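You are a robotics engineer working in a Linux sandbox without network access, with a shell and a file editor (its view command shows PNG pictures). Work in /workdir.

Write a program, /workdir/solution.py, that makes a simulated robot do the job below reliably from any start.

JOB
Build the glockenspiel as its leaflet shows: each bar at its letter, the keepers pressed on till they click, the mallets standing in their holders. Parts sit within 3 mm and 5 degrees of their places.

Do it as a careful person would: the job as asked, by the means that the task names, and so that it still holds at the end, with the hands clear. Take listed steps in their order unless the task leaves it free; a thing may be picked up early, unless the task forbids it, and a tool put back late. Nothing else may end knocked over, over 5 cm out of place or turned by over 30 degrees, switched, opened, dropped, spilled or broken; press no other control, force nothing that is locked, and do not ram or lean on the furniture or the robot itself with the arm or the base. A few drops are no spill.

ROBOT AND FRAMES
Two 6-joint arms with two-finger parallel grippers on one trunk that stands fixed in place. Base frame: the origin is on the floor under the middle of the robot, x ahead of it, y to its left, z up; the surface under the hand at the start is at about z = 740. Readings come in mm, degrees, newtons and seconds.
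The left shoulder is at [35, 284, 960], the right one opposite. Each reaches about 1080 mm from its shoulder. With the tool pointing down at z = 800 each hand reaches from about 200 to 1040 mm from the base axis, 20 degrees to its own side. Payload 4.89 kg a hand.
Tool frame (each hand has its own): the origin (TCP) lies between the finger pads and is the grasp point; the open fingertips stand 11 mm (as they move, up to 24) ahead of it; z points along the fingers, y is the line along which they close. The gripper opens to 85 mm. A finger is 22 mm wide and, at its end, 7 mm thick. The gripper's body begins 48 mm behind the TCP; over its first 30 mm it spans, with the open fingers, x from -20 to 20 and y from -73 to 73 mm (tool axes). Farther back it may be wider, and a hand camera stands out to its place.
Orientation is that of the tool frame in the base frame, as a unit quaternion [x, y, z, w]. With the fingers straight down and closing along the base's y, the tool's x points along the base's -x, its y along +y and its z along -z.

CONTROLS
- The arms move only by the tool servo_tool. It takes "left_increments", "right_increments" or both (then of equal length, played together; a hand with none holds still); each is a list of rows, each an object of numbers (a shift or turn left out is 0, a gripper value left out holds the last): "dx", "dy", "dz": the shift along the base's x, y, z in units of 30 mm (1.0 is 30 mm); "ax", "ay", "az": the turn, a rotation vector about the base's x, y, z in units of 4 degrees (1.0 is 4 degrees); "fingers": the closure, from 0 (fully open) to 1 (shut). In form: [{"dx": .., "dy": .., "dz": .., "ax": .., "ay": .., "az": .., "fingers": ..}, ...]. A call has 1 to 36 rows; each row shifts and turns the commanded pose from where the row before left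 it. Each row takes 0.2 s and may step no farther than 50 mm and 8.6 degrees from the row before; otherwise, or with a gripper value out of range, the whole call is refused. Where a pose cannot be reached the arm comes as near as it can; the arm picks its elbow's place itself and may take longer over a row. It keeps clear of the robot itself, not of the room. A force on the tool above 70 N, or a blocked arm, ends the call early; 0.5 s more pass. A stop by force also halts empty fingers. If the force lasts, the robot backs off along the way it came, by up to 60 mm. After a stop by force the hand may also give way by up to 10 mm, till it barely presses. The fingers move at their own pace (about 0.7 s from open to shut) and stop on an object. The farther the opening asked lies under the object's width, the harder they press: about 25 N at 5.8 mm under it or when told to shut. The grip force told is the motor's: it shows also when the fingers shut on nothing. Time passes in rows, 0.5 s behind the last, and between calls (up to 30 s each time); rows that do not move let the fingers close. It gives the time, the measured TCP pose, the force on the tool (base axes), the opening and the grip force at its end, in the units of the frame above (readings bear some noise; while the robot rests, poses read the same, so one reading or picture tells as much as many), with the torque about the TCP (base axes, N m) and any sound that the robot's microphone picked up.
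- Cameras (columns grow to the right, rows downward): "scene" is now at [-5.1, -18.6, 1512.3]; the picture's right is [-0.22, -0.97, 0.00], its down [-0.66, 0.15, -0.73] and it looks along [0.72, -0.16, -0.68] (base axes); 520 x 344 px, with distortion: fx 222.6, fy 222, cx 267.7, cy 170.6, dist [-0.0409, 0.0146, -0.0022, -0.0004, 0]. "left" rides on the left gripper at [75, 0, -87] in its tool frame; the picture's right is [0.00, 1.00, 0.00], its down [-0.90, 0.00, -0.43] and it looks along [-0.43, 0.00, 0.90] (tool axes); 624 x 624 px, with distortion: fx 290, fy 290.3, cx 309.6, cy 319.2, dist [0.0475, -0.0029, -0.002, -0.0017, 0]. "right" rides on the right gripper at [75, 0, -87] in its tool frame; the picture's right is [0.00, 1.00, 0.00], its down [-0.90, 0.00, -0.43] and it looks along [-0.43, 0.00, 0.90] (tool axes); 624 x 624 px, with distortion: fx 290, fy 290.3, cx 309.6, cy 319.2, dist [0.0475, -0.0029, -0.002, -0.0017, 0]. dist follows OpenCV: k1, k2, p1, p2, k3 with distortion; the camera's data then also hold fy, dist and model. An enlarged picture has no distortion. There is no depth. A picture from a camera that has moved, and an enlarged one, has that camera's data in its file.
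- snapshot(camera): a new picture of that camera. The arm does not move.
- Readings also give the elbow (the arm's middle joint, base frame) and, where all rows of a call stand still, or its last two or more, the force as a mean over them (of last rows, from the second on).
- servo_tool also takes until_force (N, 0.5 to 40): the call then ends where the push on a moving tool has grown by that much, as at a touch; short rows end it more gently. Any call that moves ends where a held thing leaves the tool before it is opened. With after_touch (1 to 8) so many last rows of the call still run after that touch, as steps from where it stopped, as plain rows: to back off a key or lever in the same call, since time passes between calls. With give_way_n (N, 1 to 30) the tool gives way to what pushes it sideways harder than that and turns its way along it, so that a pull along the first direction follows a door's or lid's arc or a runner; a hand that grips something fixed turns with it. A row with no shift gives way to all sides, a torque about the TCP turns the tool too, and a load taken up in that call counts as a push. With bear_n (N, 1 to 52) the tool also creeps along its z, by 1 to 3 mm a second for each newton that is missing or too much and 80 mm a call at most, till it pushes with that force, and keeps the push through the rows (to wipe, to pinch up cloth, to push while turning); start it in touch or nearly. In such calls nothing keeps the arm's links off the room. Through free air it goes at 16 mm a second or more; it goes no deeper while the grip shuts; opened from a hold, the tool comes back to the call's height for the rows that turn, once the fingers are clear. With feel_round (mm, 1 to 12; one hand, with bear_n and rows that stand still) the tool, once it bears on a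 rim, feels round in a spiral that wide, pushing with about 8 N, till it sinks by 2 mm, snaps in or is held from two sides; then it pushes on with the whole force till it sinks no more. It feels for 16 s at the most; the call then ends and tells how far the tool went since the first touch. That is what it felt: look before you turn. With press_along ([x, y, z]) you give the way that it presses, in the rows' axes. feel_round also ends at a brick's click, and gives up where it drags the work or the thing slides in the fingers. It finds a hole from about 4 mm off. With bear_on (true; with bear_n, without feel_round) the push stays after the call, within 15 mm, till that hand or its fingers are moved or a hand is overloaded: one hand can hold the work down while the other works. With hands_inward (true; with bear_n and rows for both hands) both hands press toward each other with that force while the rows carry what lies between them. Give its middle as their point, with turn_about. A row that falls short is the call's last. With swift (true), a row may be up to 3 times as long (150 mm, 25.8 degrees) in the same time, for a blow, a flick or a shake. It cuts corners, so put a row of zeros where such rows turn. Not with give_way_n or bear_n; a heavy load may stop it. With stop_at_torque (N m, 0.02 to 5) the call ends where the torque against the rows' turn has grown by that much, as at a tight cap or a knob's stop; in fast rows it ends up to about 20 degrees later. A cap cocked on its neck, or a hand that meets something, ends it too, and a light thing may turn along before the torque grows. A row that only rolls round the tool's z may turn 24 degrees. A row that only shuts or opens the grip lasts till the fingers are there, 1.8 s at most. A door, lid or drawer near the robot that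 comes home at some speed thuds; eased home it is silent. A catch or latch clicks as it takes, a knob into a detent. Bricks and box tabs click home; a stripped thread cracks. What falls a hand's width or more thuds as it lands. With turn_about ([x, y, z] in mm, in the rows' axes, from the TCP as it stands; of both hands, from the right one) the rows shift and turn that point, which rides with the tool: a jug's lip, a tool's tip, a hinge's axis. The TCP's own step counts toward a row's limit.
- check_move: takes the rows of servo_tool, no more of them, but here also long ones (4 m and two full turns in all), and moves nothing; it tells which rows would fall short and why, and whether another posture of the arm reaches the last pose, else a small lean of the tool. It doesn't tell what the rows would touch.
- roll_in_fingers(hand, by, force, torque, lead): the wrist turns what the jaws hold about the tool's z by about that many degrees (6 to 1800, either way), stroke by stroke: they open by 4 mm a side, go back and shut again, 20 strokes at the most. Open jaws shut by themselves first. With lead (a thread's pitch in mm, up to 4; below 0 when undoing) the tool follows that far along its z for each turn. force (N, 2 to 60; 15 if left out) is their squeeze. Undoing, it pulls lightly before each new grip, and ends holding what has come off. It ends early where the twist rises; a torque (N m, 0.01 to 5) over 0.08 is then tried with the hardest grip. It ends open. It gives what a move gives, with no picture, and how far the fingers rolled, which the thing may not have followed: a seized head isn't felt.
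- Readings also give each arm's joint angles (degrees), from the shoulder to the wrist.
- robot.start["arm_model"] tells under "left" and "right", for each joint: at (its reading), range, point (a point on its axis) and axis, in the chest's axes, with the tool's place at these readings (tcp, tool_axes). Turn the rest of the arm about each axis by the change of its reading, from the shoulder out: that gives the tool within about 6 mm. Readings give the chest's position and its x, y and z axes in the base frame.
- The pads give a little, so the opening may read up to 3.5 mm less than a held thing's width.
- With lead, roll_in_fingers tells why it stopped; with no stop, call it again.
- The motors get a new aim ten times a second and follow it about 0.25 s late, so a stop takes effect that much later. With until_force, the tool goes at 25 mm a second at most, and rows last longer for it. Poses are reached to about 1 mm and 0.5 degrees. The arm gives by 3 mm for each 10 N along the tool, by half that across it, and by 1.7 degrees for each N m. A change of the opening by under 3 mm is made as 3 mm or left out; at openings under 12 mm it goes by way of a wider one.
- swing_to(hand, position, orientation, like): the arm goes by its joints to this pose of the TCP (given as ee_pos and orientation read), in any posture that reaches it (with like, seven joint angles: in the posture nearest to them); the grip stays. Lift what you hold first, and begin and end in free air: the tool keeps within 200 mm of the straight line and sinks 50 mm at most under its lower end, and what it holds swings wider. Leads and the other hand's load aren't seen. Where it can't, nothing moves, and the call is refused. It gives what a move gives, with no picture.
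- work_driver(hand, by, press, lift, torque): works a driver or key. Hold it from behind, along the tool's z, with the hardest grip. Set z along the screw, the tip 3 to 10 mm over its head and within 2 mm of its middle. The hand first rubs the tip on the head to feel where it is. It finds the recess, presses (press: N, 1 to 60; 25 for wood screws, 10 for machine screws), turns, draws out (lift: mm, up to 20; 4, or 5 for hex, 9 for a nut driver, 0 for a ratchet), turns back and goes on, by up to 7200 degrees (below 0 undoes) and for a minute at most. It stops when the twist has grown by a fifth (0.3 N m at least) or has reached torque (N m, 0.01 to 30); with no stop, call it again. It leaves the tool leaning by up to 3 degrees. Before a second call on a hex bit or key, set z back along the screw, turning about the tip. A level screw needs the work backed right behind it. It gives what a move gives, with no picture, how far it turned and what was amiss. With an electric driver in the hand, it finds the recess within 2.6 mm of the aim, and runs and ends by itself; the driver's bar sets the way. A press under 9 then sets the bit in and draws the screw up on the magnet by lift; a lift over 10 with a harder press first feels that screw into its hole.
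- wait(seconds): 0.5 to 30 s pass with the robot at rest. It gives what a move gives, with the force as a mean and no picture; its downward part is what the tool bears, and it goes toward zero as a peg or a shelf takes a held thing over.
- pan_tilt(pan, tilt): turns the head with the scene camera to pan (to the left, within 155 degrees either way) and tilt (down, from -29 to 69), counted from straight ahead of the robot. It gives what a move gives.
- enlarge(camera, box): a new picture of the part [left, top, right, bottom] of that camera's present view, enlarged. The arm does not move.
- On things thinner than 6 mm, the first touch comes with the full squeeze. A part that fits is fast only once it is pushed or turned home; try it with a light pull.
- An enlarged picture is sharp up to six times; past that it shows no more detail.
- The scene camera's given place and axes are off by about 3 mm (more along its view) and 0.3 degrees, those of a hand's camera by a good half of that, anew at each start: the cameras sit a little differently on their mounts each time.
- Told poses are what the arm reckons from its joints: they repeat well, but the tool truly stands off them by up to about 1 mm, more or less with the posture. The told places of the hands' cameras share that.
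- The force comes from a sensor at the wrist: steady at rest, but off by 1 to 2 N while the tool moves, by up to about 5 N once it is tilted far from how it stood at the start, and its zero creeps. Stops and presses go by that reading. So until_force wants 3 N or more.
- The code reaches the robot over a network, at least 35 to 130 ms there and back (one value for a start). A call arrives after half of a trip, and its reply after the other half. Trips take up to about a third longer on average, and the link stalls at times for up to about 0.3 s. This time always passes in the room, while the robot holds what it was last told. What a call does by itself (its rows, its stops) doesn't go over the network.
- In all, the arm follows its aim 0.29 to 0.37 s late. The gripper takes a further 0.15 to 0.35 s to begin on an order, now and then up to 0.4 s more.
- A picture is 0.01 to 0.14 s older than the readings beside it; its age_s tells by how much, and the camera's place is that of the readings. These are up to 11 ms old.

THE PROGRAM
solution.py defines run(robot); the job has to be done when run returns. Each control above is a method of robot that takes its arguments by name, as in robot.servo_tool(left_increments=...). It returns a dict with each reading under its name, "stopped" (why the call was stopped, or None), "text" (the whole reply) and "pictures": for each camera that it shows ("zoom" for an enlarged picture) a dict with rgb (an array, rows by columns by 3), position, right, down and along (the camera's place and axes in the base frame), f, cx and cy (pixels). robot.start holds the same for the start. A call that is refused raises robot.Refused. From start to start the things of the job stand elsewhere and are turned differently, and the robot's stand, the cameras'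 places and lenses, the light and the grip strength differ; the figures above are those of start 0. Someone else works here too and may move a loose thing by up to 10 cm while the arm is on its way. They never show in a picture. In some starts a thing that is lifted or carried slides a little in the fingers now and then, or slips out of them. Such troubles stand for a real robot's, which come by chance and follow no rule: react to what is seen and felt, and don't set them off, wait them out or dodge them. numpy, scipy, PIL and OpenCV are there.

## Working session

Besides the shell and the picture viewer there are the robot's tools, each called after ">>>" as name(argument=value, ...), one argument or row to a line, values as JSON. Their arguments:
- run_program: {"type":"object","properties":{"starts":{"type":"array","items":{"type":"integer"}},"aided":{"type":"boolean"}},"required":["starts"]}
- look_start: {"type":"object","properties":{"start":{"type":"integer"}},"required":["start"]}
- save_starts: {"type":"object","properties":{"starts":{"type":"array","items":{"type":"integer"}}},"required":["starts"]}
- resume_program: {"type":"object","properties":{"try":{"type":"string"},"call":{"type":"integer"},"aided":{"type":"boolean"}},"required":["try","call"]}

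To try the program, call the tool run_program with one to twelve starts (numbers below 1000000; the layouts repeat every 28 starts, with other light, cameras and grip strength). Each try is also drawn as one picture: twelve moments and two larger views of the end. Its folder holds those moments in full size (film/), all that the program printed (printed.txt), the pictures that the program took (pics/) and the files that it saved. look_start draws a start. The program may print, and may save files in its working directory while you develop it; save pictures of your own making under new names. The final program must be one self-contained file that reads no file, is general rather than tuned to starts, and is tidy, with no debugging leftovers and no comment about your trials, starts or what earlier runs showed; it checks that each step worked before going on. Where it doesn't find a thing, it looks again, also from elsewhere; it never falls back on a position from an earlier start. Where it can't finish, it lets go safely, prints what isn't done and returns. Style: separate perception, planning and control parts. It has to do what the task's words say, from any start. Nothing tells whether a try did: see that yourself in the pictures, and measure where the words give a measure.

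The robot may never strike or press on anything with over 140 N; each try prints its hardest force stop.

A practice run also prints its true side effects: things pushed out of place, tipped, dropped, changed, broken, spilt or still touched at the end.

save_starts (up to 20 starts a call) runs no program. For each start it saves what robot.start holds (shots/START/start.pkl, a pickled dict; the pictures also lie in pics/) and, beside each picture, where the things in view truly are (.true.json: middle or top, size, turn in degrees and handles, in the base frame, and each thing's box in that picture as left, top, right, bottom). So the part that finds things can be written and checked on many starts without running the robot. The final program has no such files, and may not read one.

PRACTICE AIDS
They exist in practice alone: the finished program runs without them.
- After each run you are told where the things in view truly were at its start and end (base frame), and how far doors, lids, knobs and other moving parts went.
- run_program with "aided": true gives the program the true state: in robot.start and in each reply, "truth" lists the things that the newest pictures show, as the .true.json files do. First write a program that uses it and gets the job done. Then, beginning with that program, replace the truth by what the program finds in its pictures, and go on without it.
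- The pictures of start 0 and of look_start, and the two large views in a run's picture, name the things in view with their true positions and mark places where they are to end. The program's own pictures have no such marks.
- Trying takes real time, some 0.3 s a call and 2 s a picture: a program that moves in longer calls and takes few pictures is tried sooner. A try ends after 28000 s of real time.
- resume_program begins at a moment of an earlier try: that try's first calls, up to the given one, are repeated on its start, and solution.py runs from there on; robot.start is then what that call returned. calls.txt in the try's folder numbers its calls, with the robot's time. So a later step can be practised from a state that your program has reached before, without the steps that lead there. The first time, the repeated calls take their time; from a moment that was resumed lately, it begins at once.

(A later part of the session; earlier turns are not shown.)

>>> run_program(
  starts=[100,101,102,103,104,105,106,107,108,109,110,111],
)

```text
start 100: the program ran to its end; ended at 1173 s after 621 calls; force stops 0; side effects: none; picture: runs/049_start100/film.png
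truly, at the start (base frame, mm): felt strip middle [813.0, -114.0, 753.0], turned -90.0 degrees; mallet middle [702.0, -93.0, 761.0], turned 0.0 degrees; felt strip middle [776.0, -114.0, 753.0], turned -90.0 degrees; mallet middle [737.0, -125.0, 761.0], turned 180.0 degrees; low c note bar middle [879.0, 173.0, 758.0], turned 0.0 degrees; d note bar middle [936.0, -401.0, 758.0], turned 0.0 degrees; e note bar middle [993.0, 173.0, 758.0], turned 0.0 degrees; f note bar middle [822.0, -401.0, 758.0], turned 0.0 degrees; g note bar middle [822.0, 173.0, 758.0], turned 0.0 degrees; a note bar middle [993.0, -401.0, 758.0], turned 0.0 degrees; b note bar middle [936.0, 173.0, 758.0], turned 0.0 degrees; high c note bar middle [879.0, -401.0, 758.0], turned 0.0 degrees; rubber keeper middle [750.0, 48.0, 755.0], turned -124.0 degrees; rubber keeper middle [756.0, -296.0, 755.0], turned -48.0 degrees; rubber keeper middle [769.0, 78.0, 755.0], turned -89.0 degrees; rubber keeper middle [707.0, -354.0, 755.0], turned -176.0 degrees
truly, at the end (base frame, mm): felt strip middle [991.0, -96.0, 785.0], turned -93.0 degrees; mallet middle [963.0, -276.0, 869.0], turned 15.0 degrees; felt strip middle [893.0, -95.0, 785.0], turned -87.0 degrees; mallet middle [911.0, -276.0, 869.0], turned 165.0 degrees; low c note bar middle [942.0, 38.0, 792.0], turned -90.0 degrees; d note bar middle [940.0, 1.0, 792.0], turned -90.0 degrees; e note bar middle [941.0, -37.0, 792.0], turned 90.0 degrees; f note bar middle [941.0, -75.0, 792.0], turned -90.0 degrees; g note bar middle [940.0, -115.0, 792.0], turned -90.0 degrees; a note bar middle [940.0, -151.0, 792.0], turned -90.0 degrees; b note bar middle [941.0, -189.0, 792.0], turned -90.0 degrees; high c note bar middle [941.0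, -229.0, 792.0], turned -90.0 degrees; rubber keeper middle [980.0, -38.0, 802.0], turned -105.0 degrees; rubber keeper middle [983.0, 0.0, 802.0], turned -73.0 degrees; rubber keeper middle [972.0, -228.0, 802.0], turned -26.0 degrees; rubber keeper middle [985.0, 38.0, 802.0], turned -27.0 degrees
G bar: the G bar slipped out of the fingers
keeper of low C: the keeper is no longer where it was
The glockenspiel is built.

start 101: the program ran to its end; ended at 1247 s after 656 calls; force stops 0; side effects: none; picture: runs/049_start101/film.png
truly, at the start (base frame, mm): felt strip middle [813.0, -114.0, 753.0], turned -90.0 degrees; mallet middle [702.0, -93.0, 761.0], turned 0.0 degrees; felt strip middle [776.0, -114.0, 753.0], turned -90.0 degrees; mallet middle [737.0, -125.0, 761.0], turned 180.0 degrees; low c note bar middle [879.0, 173.0, 758.0], turned 0.0 degrees; d note bar middle [936.0, -401.0, 758.0], turned 0.0 degrees; e note bar middle [993.0, 173.0, 758.0], turned 0.0 degrees; f note bar middle [822.0, -401.0, 758.0], turned 0.0 degrees; g note bar middle [822.0, 173.0, 758.0], turned 0.0 degrees; a note bar middle [993.0, -401.0, 758.0], turned 0.0 degrees; b note bar middle [936.0, 173.0, 758.0], turned 0.0 degrees; high c note bar middle [879.0, -401.0, 758.0], turned 0.0 degrees; rubber keeper middle [745.0, 20.0, 755.0], turned 92.0 degrees; rubber keeper middle [739.0, -282.0, 755.0], turned 67.0 degrees; rubber keeper middle [730.0, 99.0, 755.0], turned 29.0 degrees; rubber keeper middle [698.0, -369.0, 755.0], turned 47.0 degrees
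truly, at the end (base frame, mm): felt strip middle [991.0, -96.0, 785.0], turned -93.0 degrees; mallet middle [963.0, -276.0, 869.0], turned 18.0 degrees; felt strip middle [892.0, -96.0, 785.0], turned -87.0 degrees; mallet middle [911.0, -276.0, 869.0], turned 161.0 degrees; low c note bar middle [941.0, 38.0, 792.0], turned -90.0 degrees; d note bar middle [941.0, 0.0, 792.0], turned -90.0 degrees; e note bar middle [940.0, -38.0, 792.0], turned -90.0 degrees; f note bar middle [940.0, -76.0, 792.0], turned -90.0 degrees; g note bar middle [940.0, -115.0, 792.0], turned -90.0 degrees; a note bar middle [940.0, -152.0, 792.0], turned 90.0 degrees; b note bar middle [940.0, -190.0, 792.0], turned -90.0 degrees; high c note bar middle [941.0, -229.0, 792.0], turned -90.0 degrees; rubber keeper middle [980.0, -38.0, 802.0], turned 107.0 degrees; rubber keeper middle [983.0, 0.0, 802.0], turned 40.0 degrees; rubber keeper middle [985.0, 38.0, 802.0], turned -105.0 degrees; rubber keeper middle [979.0, -76.0, 802.0], turned -122.0 degrees
E bar: a move was stopped: stopped in row 10 (left hand): the held thing left the tool; the commanded pose is now the measured one
E bar: something is in the way of the fingers at the E bar
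E bar: something is in the way of the fingers at the E bar
The glockenspiel is built.

start 102: the program ran to its end; ended at 1118 s after 629 calls; force stops 0; side effects: none; picture: runs/049_start102/film.png
truly, at the start (base frame, mm): felt strip middle [810.0, -237.0, 753.0], turned 92.0 degrees; mallet middle [702.0, -193.0, 761.0], turned 0.0 degrees; felt strip middle [776.0, -214.0, 753.0], turned -90.0 degrees; mallet middle [737.0, -225.0, 761.0], turned 180.0 degrees; low c note bar middle [879.0, 73.0, 758.0], turned 0.0 degrees; d note bar middle [936.0, -501.0, 758.0], turned 0.0 degrees; e note bar middle [993.0, 73.0, 758.0], turned 0.0 degrees; f note bar middle [822.0, -501.0, 758.0], turned 0.0 degrees; g note bar middle [822.0, 73.0, 758.0], turned 0.0 degrees; a note bar middle [993.0, -501.0, 758.0], turned 0.0 degrees; b note bar middle [936.0, 73.0, 758.0], turned 0.0 degrees; high c note bar middle [879.0, -501.0, 758.0], turned 0.0 degrees; rubber keeper middle [758.0, 1.0, 755.0], turned -90.0 degrees; rubber keeper middle [769.0, -456.0, 755.0], turned -78.0 degrees; rubber keeper middle [709.0, 70.0, 755.0], turned 122.0 degrees; rubber keeper middle [718.0, -472.0, 755.0], turned -90.0 degrees
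truly, at the end (base frame, mm): felt strip middle [893.0, -195.0, 785.0], turned 93.0 degrees; mallet middle [963.0, -376.0, 869.0], turned 16.0 degrees; felt strip middle [991.0, -195.0, 785.0], turned -93.0 degrees; mallet middle [911.0, -376.0, 869.0], turned 163.0 degrees; low c note bar middle [941.0, -61.0, 792.0], turned -90.0 degrees; d note bar middle [941.0, -100.0, 792.0], turned 90.0 degrees; e note bar middle [941.0, -137.0, 792.0], turned -90.0 degrees; f note bar middle [941.0, -175.0, 792.0], turned 90.0 degrees; g note bar middle [942.0, -214.0, 792.0], turned -90.0 degrees; a note bar middle [941.0, -251.0, 792.0], turned 90.0 degrees; b note bar middle [942.0, -291.0, 792.0], turned -90.0 degrees; high c note bar middle [942.0, -328.0, 792.0], turned 90.0 degrees; rubber keeper middle [983.0, -100.0, 802.0], turned -90.0 degrees; rubber keeper middle [981.0, -138.0, 802.0], turned 135.0 degrees; rubber keeper middle [986.0, -62.0, 802.0], turned -91.0 degrees; rubber keeper middle [980.0, -176.0, 802.0], turned -43.0 degrees
F bar: the F bar slipped out of the fingers
keeper of high C: a move was stopped: stopped in row 10 (right hand): the held thing left the tool; the commanded pose is now the measured one
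The glockenspiel is built.

start 103: the program ran to its end; ended at 1018 s after 545 calls; force stops 0; side effects: none; picture: runs/049_start103/film.png
truly, at the start (base frame, mm): felt strip middle [762.0, -134.0, 753.0], turned 95.0 degrees; mallet middle [652.0, -93.0, 761.0], turned 0.0 degrees; felt strip middle [726.0, -114.0, 753.0], turned -90.0 degrees; mallet middle [687.0, -125.0, 761.0], turned 180.0 degrees; low c note bar middle [829.0, 173.0, 758.0], turned 0.0 degrees; d note bar middle [886.0, -401.0, 758.0], turned 0.0 degrees; e note bar middle [943.0, 173.0, 758.0], turned 0.0 degrees; f note bar middle [772.0, -401.0, 758.0], turned 0.0 degrees; g note bar middle [772.0, 173.0, 758.0], turned 0.0 degrees; a note bar middle [943.0, -401.0, 758.0], turned 0.0 degrees; b note bar middle [886.0, 173.0, 758.0], turned 0.0 degrees; high c note bar middle [829.0, -401.0, 758.0], turned 0.0 degrees; rubber keeper middle [685.0, 91.0, 755.0], turned -60.0 degrees; rubber keeper middle [708.0, -329.0, 755.0], turned -90.0 degrees; rubber keeper middle [668.0, 167.0, 755.0], turned 34.0 degrees; rubber keeper middle [668.0, -372.0, 755.0], turned -90.0 degrees
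truly, at the end (base frame, mm): felt strip middle [940.0, -93.0, 785.0], turned 87.0 degrees; mallet middle [913.0, -274.0, 869.0], turned 20.0 degrees; felt strip middle [842.0, -93.0, 785.0], turned -87.0 degrees; mallet middle [861.0, -275.0, 869.0], turned 160.0 degrees; low c note bar middle [890.0, 40.0, 792.0], turned 90.0 degrees; d note bar middle [890.0, 1.0, 792.0], turned -90.0 degrees; e note bar middle [890.0, -36.0, 792.0], turned -90.0 degrees; f note bar middle [890.0, -74.0, 792.0], turned -90.0 degrees; g note bar middle [891.0, -112.0, 792.0], turned -90.0 degrees; a note bar middle [891.0, -150.0, 792.0], turned -90.0 degrees; b note bar middle [891.0, -188.0, 792.0], turned -90.0 degrees; high c note bar middle [891.0, -227.0, 792.0], turned -90.0 degrees; rubber keeper middle [932.0, 2.0, 802.0], turned -61.0 degrees; rubber keeper middle [930.0, -36.0, 802.0], turned 32.0 degrees; rubber keeper middle [934.0, 40.0, 802.0], turned -95.0 degrees; rubber keeper middle [929.0, -74.0, 802.0], turned -106.0 degrees
The glockenspiel is built.

start 104: the program ran to its end; ended at 1311 s after 738 calls; force stops 0; side effects: none; picture: runs/049_start104/film.png
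truly, at the start (base frame, mm): felt strip middle [763.0, -114.0, 753.0], turned -90.0 degrees; mallet middle [652.0, -93.0, 761.0], turned 0.0 degrees; felt strip middle [726.0, -114.0, 753.0], turned -90.0 degrees; mallet middle [687.0, -125.0, 761.0], turned 180.0 degrees; low c note bar middle [829.0, 173.0, 758.0], turned 0.0 degrees; d note bar middle [886.0, -401.0, 758.0], turned 0.0 degrees; e note bar middle [943.0, 173.0, 758.0], turned 0.0 degrees; f note bar middle [772.0, -401.0, 758.0], turned 0.0 degrees; g note bar middle [772.0, 173.0, 758.0], turned 0.0 degrees; a note bar middle [943.0, -401.0, 758.0], turned 0.0 degrees; b note bar middle [886.0, 173.0, 758.0], turned 0.0 degrees; high c note bar middle [829.0, -401.0, 758.0], turned 0.0 degrees; rubber keeper middle [738.0, 112.0, 755.0], turned 89.0 degrees; rubber keeper middle [686.0, -269.0, 755.0], turned -3.0 degrees; rubber keeper middle [650.0, 160.0, 755.0], turned 89.0 degrees; rubber keeper middle [668.0, -372.0, 755.0], turned -90.0 degrees
truly, at the end (base frame, mm): felt strip middle [940.0, -94.0, 785.0], turned 87.0 degrees; mallet middle [913.0, -274.0, 869.0], turned 15.0 degrees; felt strip middle [842.0, -95.0, 785.0], turned -87.0 degrees; mallet middle [861.0, -274.0, 869.0], turned 167.0 degrees; low c note bar middle [891.0, 40.0, 792.0], turned 90.0 degrees; d note bar middle [890.0, 1.0, 792.0], turned 90.0 degrees; e note bar middle [890.0, -36.0, 792.0], turned -90.0 degrees; f note bar middle [891.0, -74.0, 792.0], turned 90.0 degrees; g note bar middle [891.0, -112.0, 792.0], turned -90.0 degrees; a note bar middle [891.0, -150.0, 792.0], turned -90.0 degrees; b note bar middle [891.0, -188.0, 792.0], turned -90.0 degrees; high c note bar middle [892.0, -227.0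, 792.0], turned 90.0 degrees; rubber keeper middle [932.0, 1.0, 802.0], turned 83.0 degrees; rubber keeper middle [934.0, 39.0, 802.0], turned -91.0 degrees; rubber keeper middle [930.0, -37.0, 802.0], turned -84.0 degrees
far felt strip: it does not go in
keeper of D: the keeper is no longer where it was
The glockenspiel is built.

start 105: the program ran to its end; ended at 912 s after 523 calls; force stops 0; side effects: none; picture: runs/049_start105/film.png
truly, at the start (base frame, mm): felt strip middle [813.0, -264.0, 753.0], turned -90.0 degrees; mallet middle [702.0, -243.0, 761.0], turned 0.0 degrees; felt strip middle [776.0, -264.0, 753.0], turned -90.0 degrees; mallet middle [737.0, -275.0, 761.0], turned -180.0 degrees; low c note bar middle [879.0, 23.0, 758.0], turned 0.0 degrees; d note bar middle [936.0, -551.0, 758.0], turned 0.0 degrees; e note bar middle [993.0, 23.0, 758.0], turned 0.0 degrees; f note bar middle [822.0, -551.0, 758.0], turned 0.0 degrees; g note bar middle [822.0, 23.0, 758.0], turned 0.0 degrees; a note bar middle [993.0, -551.0, 758.0], turned 0.0 degrees; b note bar middle [936.0, 23.0, 758.0], turned 0.0 degrees; high c note bar middle [879.0, -551.0, 758.0], turned 0.0 degrees; rubber keeper middle [740.0, -122.0, 755.0], turned 71.0 degrees; rubber keeper middle [772.0, -439.0, 755.0], turned 88.0 degrees; rubber keeper middle [733.0, -29.0, 755.0], turned -97.0 degrees; rubber keeper middle [719.0, -463.0, 755.0], turned 75.0 degrees
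truly, at the end (base frame, mm): felt strip middle [990.0, -245.0, 785.0], turned -93.0 degrees; mallet middle [961.0, -425.0, 869.0], turned 17.0 degrees; felt strip middle [891.0, -245.0, 785.0], turned -87.0 degrees; mallet middle [908.0, -425.0, 869.0], turned 163.0 degrees; low c note bar middle [941.0, -112.0, 792.0], turned -91.0 degrees; d note bar middle [941.0, -149.0, 792.0], turned 90.0 degrees; e note bar middle [940.0, -187.0, 792.0], turned -90.0 degrees; f note bar middle [940.0, -225.0, 792.0], turned 90.0 degrees; g note bar middle [939.0, -264.0, 792.0], turned 90.0 degrees; a note bar middle [939.0, -302.0, 792.0], turned 90.0 degrees; b note bar middle [939.0, -339.0, 792.0], turned -90.0 degrees; high c note bar middle [938.0, -377.0, 792.0], turned 90.0 degrees; rubber keeper middle [980.0, -188.0, 802.0], turned 69.0 degrees; rubber keeper middle [982.0, -150.0, 802.0], turned -89.0 degrees; rubber keeper middle [985.0, -112.0, 802.0], turned 99.0 degrees; rubber keeper middle [978.0, -226.0, 802.0], turned -139.0 degrees
The glockenspiel is built.

start 106: the program ran to its end; ended at 1028 s after 555 calls; force stops 0; side effects: none; picture: runs/049_start106/film.png
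truly, at the start (base frame, mm): felt strip middle [763.0, -214.0, 753.0], turned -90.0 degrees; mallet middle [652.0, -193.0, 761.0], turned 0.0 degrees; felt strip middle [726.0, -214.0, 753.0], turned -90.0 degrees; mallet middle [687.0, -225.0, 761.0], turned 180.0 degrees; low c note bar middle [829.0, 73.0, 758.0], turned 0.0 degrees; d note bar middle [886.0, -501.0, 758.0], turned 0.0 degrees; e note bar middle [943.0, 73.0, 758.0], turned 0.0 degrees; f note bar middle [772.0, -501.0, 758.0], turned 0.0 degrees; g note bar middle [772.0, 73.0, 758.0], turned 0.0 degrees; a note bar middle [943.0, -501.0, 758.0], turned 0.0 degrees; b note bar middle [886.0, 73.0, 758.0], turned 0.0 degrees; high c note bar middle [829.0, -501.0, 758.0], turned 0.0 degrees; rubber keeper middle [714.0, -39.0, 755.0], turned -130.0 degrees; rubber keeper middle [715.0, -403.0, 755.0], turned -14.0 degrees; rubber keeper middle [668.0, 44.0, 755.0], turned -90.0 degrees; rubber keeper middle [660.0, -453.0, 755.0], turned -19.0 degrees
truly, at the end (base frame, mm): felt strip middle [939.0, -196.0, 785.0], turned -93.0 degrees; mallet middle [910.0, -377.0, 869.0], turned 15.0 degrees; felt strip middle [841.0, -196.0, 785.0], turned -88.0 degrees; mallet middle [857.0, -376.0, 869.0], turned 163.0 degrees; low c note bar middle [891.0, -62.0, 792.0], turned -91.0 degrees; d note bar middle [891.0, -100.0, 792.0], turned 90.0 degrees; e note bar middle [890.0, -138.0, 792.0], turned -90.0 degrees; f note bar middle [890.0, -176.0, 792.0], turned 90.0 degrees; g note bar middle [889.0, -215.0, 792.0], turned 90.0 degrees; a note bar middle [889.0, -252.0, 792.0], turned 89.0 degrees; b note bar middle [890.0, -290.0, 792.0], turned -90.0 degrees; high c note bar middle [889.0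, -329.0, 792.0], turned 89.0 degrees; rubber keeper middle [932.0, -101.0, 802.0], turned -131.0 degrees; rubber keeper middle [929.0, -139.0, 802.0], turned -91.0 degrees; rubber keeper middle [935.0, -63.0, 802.0], turned 105.0 degrees; rubber keeper middle [928.0, -177.0, 802.0], turned -88.0 degrees
The glockenspiel is built.

start 107: the program ran to its end; ended at 1092 s after 605 calls; force stops 0; side effects: none; picture: runs/049_start107/film.png
truly, at the start (base frame, mm): felt strip middle [813.0, -214.0, 753.0], turned -90.0 degrees; mallet middle [702.0, -193.0, 761.0], turned 0.0 degrees; felt strip middle [776.0, -214.0, 753.0], turned -90.0 degrees; mallet middle [737.0, -225.0, 761.0], turned -180.0 degrees; low c note bar middle [879.0, 73.0, 758.0], turned 0.0 degrees; d note bar middle [936.0, -501.0, 758.0], turned 0.0 degrees; e note bar middle [993.0, 73.0, 758.0], turned 0.0 degrees; f note bar middle [822.0, -501.0, 758.0], turned 0.0 degrees; g note bar middle [822.0, 73.0, 758.0], turned 0.0 degrees; a note bar middle [993.0, -501.0, 758.0], turned 0.0 degrees; b note bar middle [936.0, 73.0, 758.0], turned 0.0 degrees; high c note bar middle [879.0, -501.0, 758.0], turned 0.0 degrees; rubber keeper middle [789.0, 8.0, 755.0], turned -152.0 degrees; rubber keeper middle [756.0, -394.0, 755.0], turned 133.0 degrees; rubber keeper middle [718.0, 44.0, 755.0], turned -90.0 degrees; rubber keeper middle [698.0, -434.0, 755.0], turned 94.0 degrees
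truly, at the end (base frame, mm): felt strip middle [991.0, -195.0, 785.0], turned -93.0 degrees; mallet middle [963.0, -375.0, 869.0], turned 16.0 degrees; felt strip middle [893.0, -194.0, 785.0], turned -87.0 degrees; mallet middle [911.0, -376.0, 869.0], turned 165.0 degrees; low c note bar middle [940.0, -61.0, 792.0], turned -90.0 degrees; d note bar middle [940.0, -99.0, 792.0], turned 90.0 degrees; e note bar middle [940.0, -137.0, 792.0], turned -90.0 degrees; f note bar middle [941.0, -175.0, 792.0], turned 90.0 degrees; g note bar middle [941.0, -214.0, 792.0], turned -90.0 degrees; a note bar middle [941.0, -251.0, 792.0], turned 90.0 degrees; b note bar middle [941.0, -289.0, 792.0], turned 90.0 degrees; high c note bar middle [941.0, -328.0, 792.0], turned 90.0 degrees; rubber keeper middle [983.0, -100.0, 802.0], turned -156.0 degrees; rubber keeper middle [981.0, -138.0, 802.0], turned -74.0 degrees; rubber keeper middle [985.0, -62.0, 802.0], turned -142.0 degrees; rubber keeper middle [979.0, -176.0, 802.0], turned 125.0 degrees
The glockenspiel is built.

start 108: the program ran to its end; ended at 1243 s after 700 calls; force stops 0; side effects: none; picture: runs/049_start108/film.png
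truly, at the start (base frame, mm): felt strip middle [813.0, -114.0, 753.0], turned -90.0 degrees; mallet middle [702.0, -93.0, 761.0], turned 0.0 degrees; felt strip middle [776.0, -114.0, 753.0], turned -90.0 degrees; mallet middle [737.0, -125.0, 761.0], turned 180.0 degrees; low c note bar middle [879.0, 173.0, 758.0], turned 0.0 degrees; d note bar middle [936.0, -401.0, 758.0], turned 0.0 degrees; e note bar middle [993.0, 173.0, 758.0], turned 0.0 degrees; f note bar middle [822.0, -401.0, 758.0], turned 0.0 degrees; g note bar middle [822.0, 173.0, 758.0], turned 0.0 degrees; a note bar middle [993.0, -401.0, 758.0], turned 0.0 degrees; b note bar middle [936.0, 173.0, 758.0], turned 0.0 degrees; high c note bar middle [879.0, -401.0, 758.0], turned 0.0 degrees; rubber keeper middle [772.0, 121.0, 755.0], turned 6.0 degrees; rubber keeper middle [767.0, -296.0, 755.0], turned 99.0 degrees; rubber keeper middle [700.0, 173.0, 755.0], turned -116.0 degrees; rubber keeper middle [709.0, -388.0, 755.0], turned 113.0 degrees
truly, at the end (base frame, mm): felt strip middle [990.0, -94.0, 785.0], turned -93.0 degrees; mallet middle [962.0, -276.0, 869.0], turned 15.0 degrees; felt strip middle [891.0, -95.0, 785.0], turned -87.0 degrees; mallet middle [911.0, -275.0, 869.0], turned 165.0 degrees; low c note bar middle [941.0, 39.0, 792.0], turned -90.0 degrees; d note bar middle [940.0, 1.0, 792.0], turned -90.0 degrees; e note bar middle [941.0, -37.0, 792.0], turned 90.0 degrees; f note bar middle [940.0, -75.0, 792.0], turned -90.0 degrees; g note bar middle [940.0, -114.0, 792.0], turned -90.0 degrees; a note bar middle [940.0, -151.0, 792.0], turned -90.0 degrees; b note bar middle [940.0, -189.0, 792.0], turned -90.0 degrees; high c note bar middle [940.0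, -228.0, 792.0], turned -90.0 degrees; rubber keeper middle [985.0, 38.0, 802.0], turned -6.0 degrees; rubber keeper middle [980.0, -38.0, 802.0], turned -99.0 degrees; rubber keeper middle [983.0, 0.0, 802.0], turned -135.0 degrees; rubber keeper middle [979.0, -76.0, 802.0], turned -139.0 degrees
far felt strip: it does not go in
The glockenspiel is built.

start 109: the program ran to its end; ended at 948 s after 537 calls; force stops 0; side effects: none; picture: runs/049_start109/film.png
truly, at the start (base frame, mm): felt strip middle [763.0, -214.0, 753.0], turned -90.0 degrees; mallet middle [652.0, -193.0, 761.0], turned 0.0 degrees; felt strip middle [726.0, -214.0, 753.0], turned -90.0 degrees; mallet middle [687.0, -225.0, 761.0], turned 180.0 degrees; low c note bar middle [829.0, 73.0, 758.0], turned 0.0 degrees; d note bar middle [886.0, -501.0, 758.0], turned 0.0 degrees; e note bar middle [943.0, 73.0, 758.0], turned 0.0 degrees; f note bar middle [772.0, -501.0, 758.0], turned 0.0 degrees; g note bar middle [772.0, 73.0, 758.0], turned 0.0 degrees; a note bar middle [943.0, -501.0, 758.0], turned 0.0 degrees; b note bar middle [886.0, 73.0, 758.0], turned 0.0 degrees; high c note bar middle [829.0, -501.0, 758.0], turned 0.0 degrees; rubber keeper middle [689.0, -75.0, 755.0], turned 27.0 degrees; rubber keeper middle [721.0, -413.0, 755.0], turned -55.0 degrees; rubber keeper middle [668.0, 44.0, 755.0], turned -90.0 degrees; rubber keeper middle [668.0, -472.0, 755.0], turned -90.0 degrees
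truly, at the end (base frame, mm): felt strip middle [941.0, -196.0, 785.0], turned -93.0 degrees; mallet middle [913.0, -376.0, 869.0], turned 15.0 degrees; felt strip middle [842.0, -196.0, 785.0], turned -87.0 degrees; mallet middle [861.0, -376.0, 869.0], turned 165.0 degrees; low c note bar middle [891.0, -61.0, 792.0], turned -90.0 degrees; d note bar middle [892.0, -99.0, 792.0], turned 90.0 degrees; e note bar middle [892.0, -138.0, 792.0], turned -90.0 degrees; f note bar middle [891.0, -176.0, 792.0], turned 90.0 degrees; g note bar middle [891.0, -214.0, 792.0], turned 90.0 degrees; a note bar middle [890.0, -252.0, 792.0], turned 90.0 degrees; b note bar middle [891.0, -289.0, 792.0], turned -90.0 degrees; high c note bar middle [891.0, -329.0, 792.0], turned 90.0 degrees; rubber keeper middle [933.0, -100.0, 802.0], turned 25.0 degrees; rubber keeper middle [931.0, -138.0, 802.0], turned -91.0 degrees; rubber keeper middle [935.0, -62.0, 802.0], turned 158.0 degrees; rubber keeper middle [929.0, -176.0, 802.0], turned -85.0 degrees
The glockenspiel is built.

start 110: the program ran to its end; ended at 1042 s after 572 calls; force stops 0; side effects: none; picture: runs/049_start110/film.png
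truly, at the start (base frame, mm): felt strip middle [813.0, -164.0, 753.0], turned -90.0 degrees; mallet middle [702.0, -143.0, 761.0], turned 0.0 degrees; felt strip middle [776.0, -164.0, 753.0], turned -90.0 degrees; mallet middle [737.0, -175.0, 761.0], turned 180.0 degrees; low c note bar middle [879.0, 123.0, 758.0], turned 0.0 degrees; d note bar middle [936.0, -451.0, 758.0], turned 0.0 degrees; e note bar middle [993.0, 123.0, 758.0], turned 0.0 degrees; f note bar middle [822.0, -451.0, 758.0], turned 0.0 degrees; g note bar middle [822.0, 123.0, 758.0], turned 0.0 degrees; a note bar middle [993.0, -451.0, 758.0], turned 0.0 degrees; b note bar middle [936.0, 123.0, 758.0], turned 0.0 degrees; high c note bar middle [879.0, -451.0, 758.0], turned 0.0 degrees; rubber keeper middle [737.0, -10.0, 755.0], turned 66.0 degrees; rubber keeper middle [758.0, -379.0, 755.0], turned -90.0 degrees; rubber keeper middle [718.0, 94.0, 755.0], turned -90.0 degrees; rubber keeper middle [705.0, -442.0, 755.0], turned 176.0 degrees
truly, at the end (base frame, mm): felt strip middle [892.0, -145.0, 785.0], turned -87.0 degrees; mallet middle [963.0, -326.0, 869.0], turned 16.0 degrees; felt strip middle [991.0, -146.0, 785.0], turned -93.0 degrees; mallet middle [911.0, -326.0, 869.0], turned 163.0 degrees; low c note bar middle [941.0, -12.0, 792.0], turned 90.0 degrees; d note bar middle [941.0, -50.0, 792.0], turned 90.0 degrees; e note bar middle [941.0, -88.0, 792.0], turned 90.0 degrees; f note bar middle [941.0, -126.0, 792.0], turned 90.0 degrees; g note bar middle [941.0, -164.0, 792.0], turned -90.0 degrees; a note bar middle [940.0, -202.0, 792.0], turned 90.0 degrees; b note bar middle [941.0, -240.0, 792.0], turned -90.0 degrees; high c note bar middle [941.0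, -278.0, 792.0], turned 90.0 degrees; rubber keeper middle [983.0, -50.0, 802.0], turned 82.0 degrees; rubber keeper middle [981.0, -88.0, 802.0], turned -75.0 degrees; rubber keeper middle [985.0, -12.0, 802.0], turned 129.0 degrees; rubber keeper middle [979.0, -126.0, 802.0], turned -138.0 degrees
The glockenspiel is built.

start 111: the program ran to its end; ended at 996 s after 554 calls; force stops 0; side effects: none; picture: runs/049_start111/film.png
truly, at the start (base frame, mm): felt strip middle [763.0, -264.0, 753.0], turned -90.0 degrees; mallet middle [652.0, -243.0, 761.0], turned 0.0 degrees; felt strip middle [726.0, -264.0, 753.0], turned -90.0 degrees; mallet middle [687.0, -275.0, 761.0], turned 180.0 degrees; low c note bar middle [829.0, 23.0, 758.0], turned 0.0 degrees; d note bar middle [886.0, -551.0, 758.0], turned 0.0 degrees; e note bar middle [943.0, 23.0, 758.0], turned 0.0 degrees; f note bar middle [772.0, -551.0, 758.0], turned 0.0 degrees; g note bar middle [772.0, 23.0, 758.0], turned 0.0 degrees; a note bar middle [943.0, -551.0, 758.0], turned 0.0 degrees; b note bar middle [886.0, 23.0, 758.0], turned 0.0 degrees; high c note bar middle [829.0, -551.0, 758.0], turned 0.0 degrees; rubber keeper middle [739.0, -47.0, 755.0], turned -70.0 degrees; rubber keeper middle [730.0, -463.0, 755.0], turned -168.0 degrees; rubber keeper middle [668.0, -6.0, 755.0], turned -90.0 degrees; rubber keeper middle [652.0, -487.0, 755.0], turned -57.0 degrees
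truly, at the end (base frame, mm): felt strip middle [940.0, -244.0, 785.0], turned -93.0 degrees; mallet middle [913.0, -426.0, 869.0], turned 16.0 degrees; felt strip middle [842.0, -245.0, 785.0], turned -87.0 degrees; mallet middle [861.0, -427.0, 869.0], turned 161.0 degrees; low c note bar middle [891.0, -111.0, 792.0], turned -90.0 degrees; d note bar middle [890.0, -150.0, 792.0], turned 90.0 degrees; e note bar middle [890.0, -187.0, 792.0], turned -90.0 degrees; f note bar middle [892.0, -226.0, 792.0], turned -90.0 degrees; g note bar middle [891.0, -263.0, 792.0], turned -90.0 degrees; a note bar middle [891.0, -301.0, 792.0], turned -90.0 degrees; b note bar middle [891.0, -340.0, 792.0], turned -90.0 degrees; high c note bar middle [891.0, -378.0, 792.0], turned -90.0 degrees; rubber keeper middle [932.0, -150.0, 802.0], turned -68.0 degrees; rubber keeper middle [930.0, -188.0, 802.0], turned -90.0 degrees; rubber keeper middle [935.0, -112.0, 802.0], turned -90.0 degrees; rubber keeper middle [922.0, -378.0, 802.0], turned -158.0 degrees
keeper of B: a move was stopped: stopped in row 4 (right hand): the held thing left the tool; the commanded pose is now the measured one
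keeper of B: a move was stopped: stopped in row 13 (right hand): the held thing left the tool; the commanded pose is now the measured one
The glockenspiel is built.
```

```bash
cd /workdir && cat lg.sh sm.sh; for s in 105 106; do echo == $s; grep -E "SEAT|track" runs/049_start$s/log.txt | awk '/SEAT/{print; n=0; next} {if(n++==0) print}' | cut -c1-90 | paste - - | cut -c1-170; done
```

```text
#!/bin/bash
# lg.sh run from to
awk -v a=$2 -v b=$3 '{n=substr($1,2)+0; if(n>=a&&n<=b) print}' runs/$1/log.txt | sed -E "s/stopped in row ([0-9]+) \([a-z ]+\): the force on the tool changed[^|]*/STOP\1/; s/ +/ /g; s/\[ /[/g; s/ \]/]/g; s/'until_force'/uf/; s/\.([0-9])[0-9]/.\1/g" | cut -c1-${4:-240}
#!/bin/bash
# sm.sh run from to : short summary
./lg.sh $1 $2 $3 400 | grep -E "SEAT|PRINT|examine| take |STOP|stopped" | grep -v "fit take" | sed -E "s/(-?[0-9]+)\.[0-9]*([] ])/\1\2/g; s/keeper //; s/ T \[[^]]*\]//" | cut -c1-${4:-130}
== 105
[26] SEAT far felt strip t 65.1	[38]   track False [ 939.85 -243.83  760.68    0.15]
[51] SEAT near felt strip t 102.0	[63]   track True [ 940.15 -243.84  760.88    0.11]
[71] SEAT low C bar t 132.3	[88]   track True [ 940.51 -243.91  760.79    0.09]
[96] SEAT D bar t 172.9	[117]   track True [ 940.35 -244.06  760.86    0.12]
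[127] SEAT E bar t 232.1	[163]   track True [ 940.45 -243.92  760.97    0.1 ]
[173] SEAT F bar t 319.5	[186]   track True [ 940.25 -243.75  760.75    0.13]
[195] SEAT G bar t 357.4	[207]   track True [ 940.35 -243.77  760.77    0.15]
[218] SEAT A bar t 395.3	[238]   track True [ 940.05 -243.66  760.72    0.16]
[248] SEAT B bar t 451.9	[261]   track True [ 939.95 -243.86  760.91    0.12]
[270] SEAT high C bar t 490.5	[282]   track True [ 938.69 -243.34  760.83   -0.25]
[291] SEAT keeper of low C t 526.8	[307]   track True [ 938.96 -243.49  760.94   -0.4 ]
[314] SEAT keeper of D t 559.1	[327]   track True [ 938.9  -243.14  760.95   -0.31]
[335] SEAT keeper of E t 591.0	[347]   track True [ 939.23 -243.29  760.79   -0.3 ]
[354] SEAT keeper of F t 621.6	[364]   track True [ 939.18 -243.32  760.97   -0.27]
[371] SEAT keeper of G t 653.1	[387]   track True [ 938.9  -243.33  760.84   -0.27]
[395] SEAT keeper of A t 689.6	[407]   track True [ 939.07 -243.25  760.96   -0.26]
[413] SEAT keeper of B t 717.8	[430]   track True [ 938.73 -243.26  760.82   -0.23]
[436] SEAT keeper of high C t 750.3	[448]   track True [ 938.93 -243.15  759.93   -0.22]
[454] SEAT far mallet t 782.6	[467]   track True [ 938.62 -243.6   760.32   -0.23]
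[480] SEAT near mallet t 836.9	[502]   track True [ 938.39 -243.45  760.63   -0.24]
== 106
[26] SEAT far felt strip t 62.8	[38]   track True [ 891.69 -196.76  760.84    0.1 ]
[48] SEAT near felt strip t 98.7	[58]   track True [ 891.29 -196.63  760.6     0.04]
[68] SEAT low C bar t 130.3	[82]   track True [ 891.74 -196.86  760.63   -0.04]
[90] SEAT D bar t 172.1	[113]   track True [ 891.64 -196.79  760.78    0.01]
[125] SEAT E bar t 253.0	[154]   track True [ 891.69 -196.53  760.82    0.02]
[164] SEAT F bar t 332.9	[176]   track True [ 891.75 -196.89  760.65    0.  ]
[185] SEAT G bar t 369.2	[196]   track True [ 891.53 -196.63  760.42    0.01]
[204] SEAT A bar t 403.5	[225]   track True [ 891.55 -196.69  760.4     0.01]
[233] SEAT B bar t 471.3	[248]   track True [ 891.44 -196.65  760.82    0.05]
[256] SEAT high C bar t 512.5	[268]   track True [ 891.9  -196.84  760.44    0.02]
[277] SEAT keeper of low C t 551.1	[293]   track True [ 891.53 -196.66  760.47    0.  ]
[299] SEAT keeper of D t 584.8	[312]   track True [ 891.62 -196.65  760.85   -0.01]
[319] SEAT keeper of E t 614.9	[330]   track True [ 891.71 -196.56  760.67   -0.03]
[338] SEAT keeper of F t 646.3	[350]   track True [ 891.69 -196.69  760.67    0.01]
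[356] SEAT keeper of G t 679.5	[372]   track True [ 891.57 -196.66  760.43    0.03]
[380] SEAT keeper of A t 717.7	[407]   track True [ 891.67 -196.79  760.45    0.02]
[414] SEAT keeper of B t 768.7	[426]   track True [ 891.56 -196.87  760.45    0.01]
[435] SEAT keeper of high C t 817.9	[447]   track True [ 890.02 -197.1   760.23   -0.33]
[453] SEAT far mallet t 848.4	[469]   track True [ 890.11 -196.98  760.3    -0.22]
[484] SEAT near mallet t 908.3	[502]   track True [ 890.22 -197.05  760.35   -0.25]
```

```bash
cd /workdir && grep -n "PRINT" runs/049_start104/log.txt runs/049_start108/log.txt runs/049_start101/log.txt | cut -c1-150; sed -n 1,75p runs/049_start104/log.txt | cut -c1-215
```

```text
runs/049_start104/log.txt:54:[169] PRINT far felt strip: it does not go in
runs/049_start104/log.txt:225:[469] PRINT keeper of D: the keeper is no longer where it was
runs/049_start104/log.txt:376:[735] PRINT The glockenspiel is built.
runs/049_start108/log.txt:56:[162] PRINT far felt strip: it does not go in
runs/049_start108/log.txt:357:[697] PRINT The glockenspiel is built.
runs/049_start101/log.txt:77:[157] PRINT E bar: a move was stopped: stopped in row 10 (left hand): the held thing left the tool; the commanded pose is
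runs/049_start101/log.txt:85:[175] PRINT E bar: something is in the way of the fingers at the E bar
runs/049_start101/log.txt:92:[186] PRINT E bar: something is in the way of the fingers at the E bar
runs/049_start101/log.txt:355:[653] PRINT The glockenspiel is built.
[2]      r 1 {} [ 536.3 -163.5  219.9   -0.     0.     0. ] F [-0.1  0.1  0.2] T [-0.1 -0.2  0. ] gap 0.0 24.9 
[15] cal left [ 0.38 -0.39  1.67  0.11 -0.08 -0.04] [1.39 1.28 1.55] [890.83 -94.91 761.14   0.02   0.     0.  ]
[26] cal right [-0.85 -0.67  0.28  0.06  0.06  0.09] [1.3  1.29 1.65] [891.59 -94.55 760.89   0.17   0.     0.  ]
[26] SEAT far felt strip t 60.9
[30]   fit grounded felt strip s0.58 [-127.59  -15.15   -8.     89.98    0.     -0.  ] d [-0.41  0.01  0.   -0.    0.    0.34] off 1.0
[30]   examine felt strip [-127.13  -18.97   -8.73] s0.74 -> [-127.59  -15.15   -8.     89.98    0.     -0.  ]
[30]   take right cost 14 [-127.59  -15.15   -7.5   -90.02   -0.      0.  ] -> [ 48.91   0.    25.28 -92.78   0.    10.  ]
[32]   fit take felt strip s0.46 [-127.5   -15.15   -7.98  -90.05    0.06    0.  ] d [-0.    0.09  0.01  0.    0.06 -0.03] off 0.2
[35]      r 16 {'until_force': 5} [-127.06  -15.48   -7.29  -90.25    0.24   -0.08] F [-0.3  0.1  0.6] T [-0.2 -0.6  0.2] gap 16.9 0.0 
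[36]      r 1 {} [-127.03  -15.51   -7.39  -90.25    0.16   -0.  ] F [-0.1  0.2  0.5] T [-0.3 -0.2  0.2] gap 8.3 30.9 
[37]      r 4 {'until_force': 12} [-127.07  -15.78    8.61  -90.25    0.24   -0.08] F [ 0.2  0.1 -0.3] T [ 0.   0.1 -0.1] gap 8.3 31.0 
[39]   track False [891.59 -94.55 760.89   0.17]
[41]   track True [891.87 -94.46 760.88   0.18]
[42]   fit fit_held felt strip s0.35 [-115.82   -0.15   66.73  -92.56   -0.09   10.03] d [-0.    1.2  -0.19 -0.04 -0.19 -0.11] off 1.6
[44]      r 10 {'until_force': 7} [ 47.34  -0.02  27.   -92.59  -0.35  10.32] F [-0.1  0.5  1.6] T [-3.  -0.4  0.3] gap 8.3 31.1 stopped in row 10 (right hand): the force on the tool changed by as much as was asked;
[47]      r 10 {'until_force': 7} [ 47.28   0.82  26.97 -92.68  -0.27   9.9 ] F [-0.4  0.3  1.7] T [-2.9 -0.8  0.6] gap 8.3 30.6 stopped in row 10 (right hand): the force on the tool changed by as much as was asked;
[50]      r 10 {'until_force': 7} [ 47.2   -1.38  26.9  -92.51  -0.28  10.23] F [0.2 0.6 1.9] T [-3.1 -0.6  0.3] gap 8.3 31.0 stopped in row 10 (right hand): the force on the tool changed by as much as was asked; th
[53]      r 10 {'until_force': 7} [ 47.31   1.42  26.9  -92.6   -0.27  10.23] F [0.4 0.3 1.8] T [-2.4 -0.7  0.5] gap 8.3 30.5 stopped in row 10 (right hand): the force on the tool changed by as much as was asked; th
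[57]      r 10 {'until_force': 7} [ 47.2   -2.05  26.92 -92.6   -0.18  10.47] F [-0.1  0.1  1.6] T [-2.4 -0.1  0.2] gap 8.3 31.1 stopped in row 10 (right hand): the force on the tool changed by as much as was asked;
[61]      r 10 {'until_force': 7} [ 48.17  -0.26  27.19 -92.85  -0.17  10.14] F [-0.1  0.3  1.8] T [-2.7 -0.5  0.4] gap 8.3 30.7 stopped in row 10 (right hand): the force on the tool changed by as much as was asked;
[65]      r 10 {'until_force': 7} [ 46.14  -0.09  26.79 -92.84  -0.25  10.06] F [0.5 1.  1.3] T [-3.1 -1.   0. ] gap 8.3 31.3 stopped in row 10 (right hand): the force on the tool changed by as much as was asked; th
[68]      r 10 {'until_force': 7} [ 47.98   0.54  26.89 -92.85  -0.17  10.14] F [0.1 0.6 1.7] T [-2.9 -0.2  0.6] gap 8.3 30.5 stopped in row 10 (right hand): the force on the tool changed by as much as was asked; th
[71]      r 10 {'until_force': 7} [ 46.48   0.65  27.09 -92.85  -0.17  10.14] F [0.3 1.  2. ] T [-3.  -0.8  0.1] gap 8.3 30.3 stopped in row 10 (right hand): the force on the tool changed by as much as was asked; th
[74]      r 10 {'until_force': 7} [ 49.01  -0.86  28.18 -92.89   0.32   9.97] F [-0.5  0.9  1.1] T [-1.5 -0.6  0.2] gap 8.3 30.4 stopped in row 9 (right hand): the force on the tool changed by as much as was asked; 
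[76]      r 10 {'until_force': 7} [ 46.44  -0.82  26.89 -92.86  -0.09  10.06] F [0.2 0.4 2.1] T [-2.5 -0.4  1. ] gap 8.3 30.9 stopped in row 10 (right hand): the force on the tool changed by as much as was asked; th
[78]   track False [891.87 -94.46 760.88   0.18]
[80]   track True [892.03 -94.3  760.85   0.14]
[81]   fit fit_held felt strip s0.43 [-115.61    0.58   66.97  -92.77    0.2     9.94] d [-0.    0.26 -0.22  0.    0.03  0.09] off 0.6
[83]      r 10 {'until_force': 7} [ 47.28  -0.58  27.03 -92.81  -0.17  10.3 ] F [-0.1  0.2  1.6] T [-0.3 -0.3  0. ] gap 8.3 30.6 stopped in row 10 (right hand): the force on the tool changed by as much as was asked;
[86]      r 10 {'until_force': 7} [ 46.39   0.4   27.09 -92.74  -0.02   9.82] F [0.  0.9 2. ] T [-3.5 -0.4  0.6] gap 8.3 30.8 stopped in row 10 (right hand): the force on the tool changed by as much as was asked; th
[89]      r 10 {'until_force': 7} [ 47.12  -1.84  27.1  -92.9   -0.09   9.91] F [0.1 0.5 1.2] T [-1. -1.  0.] gap 8.3 31.3 stopped in row 10 (right hand): the force on the tool changed by as much as was asked; the c
[94]      r 10 {'until_force': 7} [ 46.92   1.29  27.12 -92.91   0.    10.15] F [0.6 0.3 1.5] T [-1.1 -0.3  0.2] gap 8.3 31.1 stopped in row 10 (right hand): the force on the tool changed by as much as was asked; th
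[98]      r 10 {'until_force': 7} [ 47.78  -1.82  27.03 -92.91   0.01  10.31] F [0.  0.1 1.4] T [-1.1 -0.8  0.1] gap 8.3 30.6 stopped in row 10 (right hand): the force on the tool changed by as much as was asked; th
[102]      r 10 {'until_force': 7} [ 48.69   0.38  28.33 -92.95   0.5   10.3 ] F [-0.9 -0.3  1.4] T [-0.5 -1.1 -0.2] gap 8.3 30.5 stopped in row 10 (right hand): the force on the tool changed by as much as was asked
[104]      r 10 {'until_force': 7} [ 46.25   0.29  27.14 -92.91   0.01  10.47] F [0.  0.4 1.9] T [-2.8 -0.1  0.6] gap 8.3 31.0 stopped in row 10 (right hand): the force on the tool changed by as much as was asked; t
[107]      r 10 {'until_force': 7} [ 48.42   1.72  26.73 -92.91   0.09  10.39] F [-0.7  0.1 -0.3] T [-0.2 -1.1  0.1] gap 8.3 31.0 stopped in row 10 (right hand): the force on the tool changed by as much as was asked
[111]      r 10 {'until_force': 7} [ 46.48   0.36  26.91 -92.82  -0.09  10.06] F [0.3 0.7 1.2] T [-1.6 -0.6  0.5] gap 8.3 30.9 stopped in row 10 (right hand): the force on the tool changed by as much as was asked; t
[114]      r 10 {'until_force': 7} [ 48.08  -1.84  26.91 -92.82  -0.09  10.06] F [-0.1  0.4  1.2] T [-1.  -0.5  0.2] gap 8.3 31.0 stopped in row 10 (right hand): the force on the tool changed by as much as was asked
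[118]      r 10 {'until_force': 7} [ 46.32  -1.51  26.82 -92.91   0.    10.15] F [0.8 0.8 1.3] T [-3.1 -0.7  0.1] gap 8.3 30.9 stopped in row 10 (right hand): the force on the tool changed by as much as was asked; t
[120]   track False [892.03 -94.3  760.85   0.14]
[122]   track True [892.08 -94.38 760.71   0.16]
[123]   fit fit_held felt strip s0.37 [-115.79    0.22   67.78  -92.76   -0.2     9.94] d [-0.   -0.15 -0.1   0.   -0.4   0.03] off 0.8
[127]      r 10 {'until_force': 7} [ 46.91  -0.78  27.35 -92.78   0.15   9.98] F [0.3 0.7 2.2] T [-3.1  0.   0.9] gap 8.3 31.1 stopped in row 10 (right hand): the force on the tool changed by as much as was asked; t
[133]      r 10 {'until_force': 7} [ 47.21   0.08  26.96 -92.77   0.07  10.23] F [-0.3 -0.1  1.8] T [-2.2 -0.7  0.4] gap 8.3 30.8 stopped in row 10 (right hand): the force on the tool changed by as much as was asked
[136]      r 10 {'until_force': 7} [ 47.57  -1.15  27.47 -92.79   0.24  10.38] F [0.  0.6 1.6] T [-3.  -0.1  0.3] gap 8.3 30.9 stopped in row 10 (right hand): the force on the tool changed by as much as was asked; t
[140]      r 10 {'until_force': 7} [ 47.48   1.08  27.17 -92.78   0.07  10.39] F [-0.7  0.5  1.2] T [-2.4 -1.2  0.5] gap 8.3 30.7 stopped in row 10 (right hand): the force on the tool changed by as much as was asked
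[145]      r 10 {'until_force': 7} [ 47.63  -2.95  27.35 -92.7    0.22  10.05] F [0.4 0.7 2.2] T [-3.   0.5  0.3] gap 8.3 30.7 stopped in row 10 (right hand): the force on the tool changed by as much as was asked; t
[148]      r 10 {'until_force': 7} [ 48.31   0.02  27.25 -92.78   0.15   9.98] F [-0.2  0.4  1.4] T [-2.5 -0.8  0.8] gap 8.3 30.9 stopped in row 10 (right hand): the force on the tool changed by as much as was asked
[153]      r 10 {'until_force': 7} [ 46.21  -0.28  27.05 -92.78   0.15   9.98] F [0.8 0.9 1.5] T [-2.9  0.   0.1] gap 8.3 31.2 stopped in row 10 (right hand): the force on the tool changed by as much as was asked; t
[159]      r 10 {'until_force': 7} [ 47.75   0.25  27.25 -92.79   0.23  10.06] F [-0.2  0.2  0.6] T [ 0.7 -0.9  0. ] gap 8.3 30.9 stopped in row 10 (right hand): the force on the tool changed by as much as was asked
[162]      r 10 {'until_force': 7} [ 46.74   0.22  27.07 -92.78   0.15  10.3 ] F [0.1 0.3 1.2] T [-0.8 -0.4  0.2] gap 8.3 31.2 stopped in row 10 (right hand): the force on the tool changed by as much as was asked; t
[166]      r 10 {'until_force': 7} [ 48.54  -1.99  28.17 -92.83   0.65  10.29] F [-1.   1.4  1. ] T [-3.1 -0.9 -0.1] gap 8.3 31.1 stopped in row 10 (right hand): the force on the tool changed by as much as was asked
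[169]      r 10 {'until_force': 7} [ 46.47  -1.75  27.27 -92.79   0.24  10.38] F [0.6 0.9 2. ] T [-3.3 -0.1  0.2] gap 8.3 30.7 stopped in row 10 (right hand): the force on the tool changed by as much as was asked; t
[169] PRINT far felt strip: it does not go in
[172]   fit fit_held felt strip s0.40 [-127.99  -20.3    66.6    89.81    0.09   -0.25] d [-0.   -1.65 -0.29  0.02 -0.15 -0.07] off 1.8
[174]      r 13 {'until_force': 3} [-130.4   -20.04   -7.51   89.68    0.97   -0.33] F [0.2 0.4 1.3] T [-1.5  0.2  0.2] gap 8.3 31.0 stopped in row 13 (right hand): the force on the tool changed by as much as was as
[175]      r 1 {} [-130.47  -20.04   -7.51   89.67    0.97   -0.16] F [0.1 0.1 0.5] T [-0.1  0.1  0.1] gap 17.2 0.1 
[178]   track True [891.49 -94.37 760.94   0.17]
[180]   fit grounded felt strip s0.68 [-128.81  -15.39   -8.08   89.87    0.     -0.  ] d [ 0.88 -0.01 -0.08 -0.    0.   -0.09] off 0.9
[180]   examine felt strip [-129.42  -19.99   -8.23] s1.00 -> [-128.81  -15.39   -8.08   89.87    0.     -0.  ]
[180]   take right cost 14 [-128.81  -15.39   -7.58  -90.13   -0.      0.  ] -> [ 48.91   0.    25.28 -92.78   0.    10.  ]
[182]   fit take felt strip s0.54 [-128.53  -15.39   -7.82  -90.21   -0.01    0.  ] d [ 0.    0.27  0.26  0.   -0.01 -0.08] off 0.5
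[184]      r 16 {'until_force': 5} [-127.88  -16.04   -7.64  -90.26    0.      0.16] F [0.1 0.3 0.6] T [-0.5  0.   0.2] gap 17.2 0.1 
[187]      r 1 {} [-128.08  -15.94   -7.74  -90.26    0.      0.16] F [-0.2  0.2  0.5] T [-0.2 -0.3  0. ] gap 8.3 30.9 
[188]      r 4 {'until_force': 12} [-128.08  -15.94    8.86  -90.26    0.      0.16] F [ 0.   0.6 -0.3] T [-0.7  0.   0. ] gap 8.3 30.3 
[190]   track False [891.49 -94.37 760.94   0.17]
[192]   track True [891.96 -94.43 760.8    0.14]
[193]   fit fit_held felt strip s0.39 [-115.95   -0.55   67.18  -92.41   -1.06    9.97] d [ 0.    1.32 -0.15 -0.02 -0.84  0.1 ] off 2.4
[198]      r 10 {'until_force': 7} [ 47.43  -0.91  25.   -92.67   0.15  10.47] F [-0.1  1.2  6.2] T [-5.2 -0.5  0.2] gap 8.3 30.9 
[199]      r 1 {} [ 47.36  -0.87  25.   -92.6    0.23  10.55] F [0.  0.5 1.2] T [-0.7  0.1  0.3] gap 17.2 0.0 
[202]   track True [891.72 -95.01 761.1    0.16]
[203] SEAT near felt strip t 336.6
[205]   fit grounded felt strip s0.78 [-164.76  -17.73   -8.05   90.01    0.     -0.  ] d [-0.44 -0.01 -0.05 -0.    0.    0.04] off 0.4
[205]   examine felt strip [-164.46  -18.3    -9.52] s0.79 -> [-164.76  -17.73   -8.05   90.01    0.     -0.  ]
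[205]   take right cost 4 [-164.76  -17.73   -7.55  -89.99   -0.      0.  ] -> [-49.     0.    24.5  -87.22   0.     0.  ]
```

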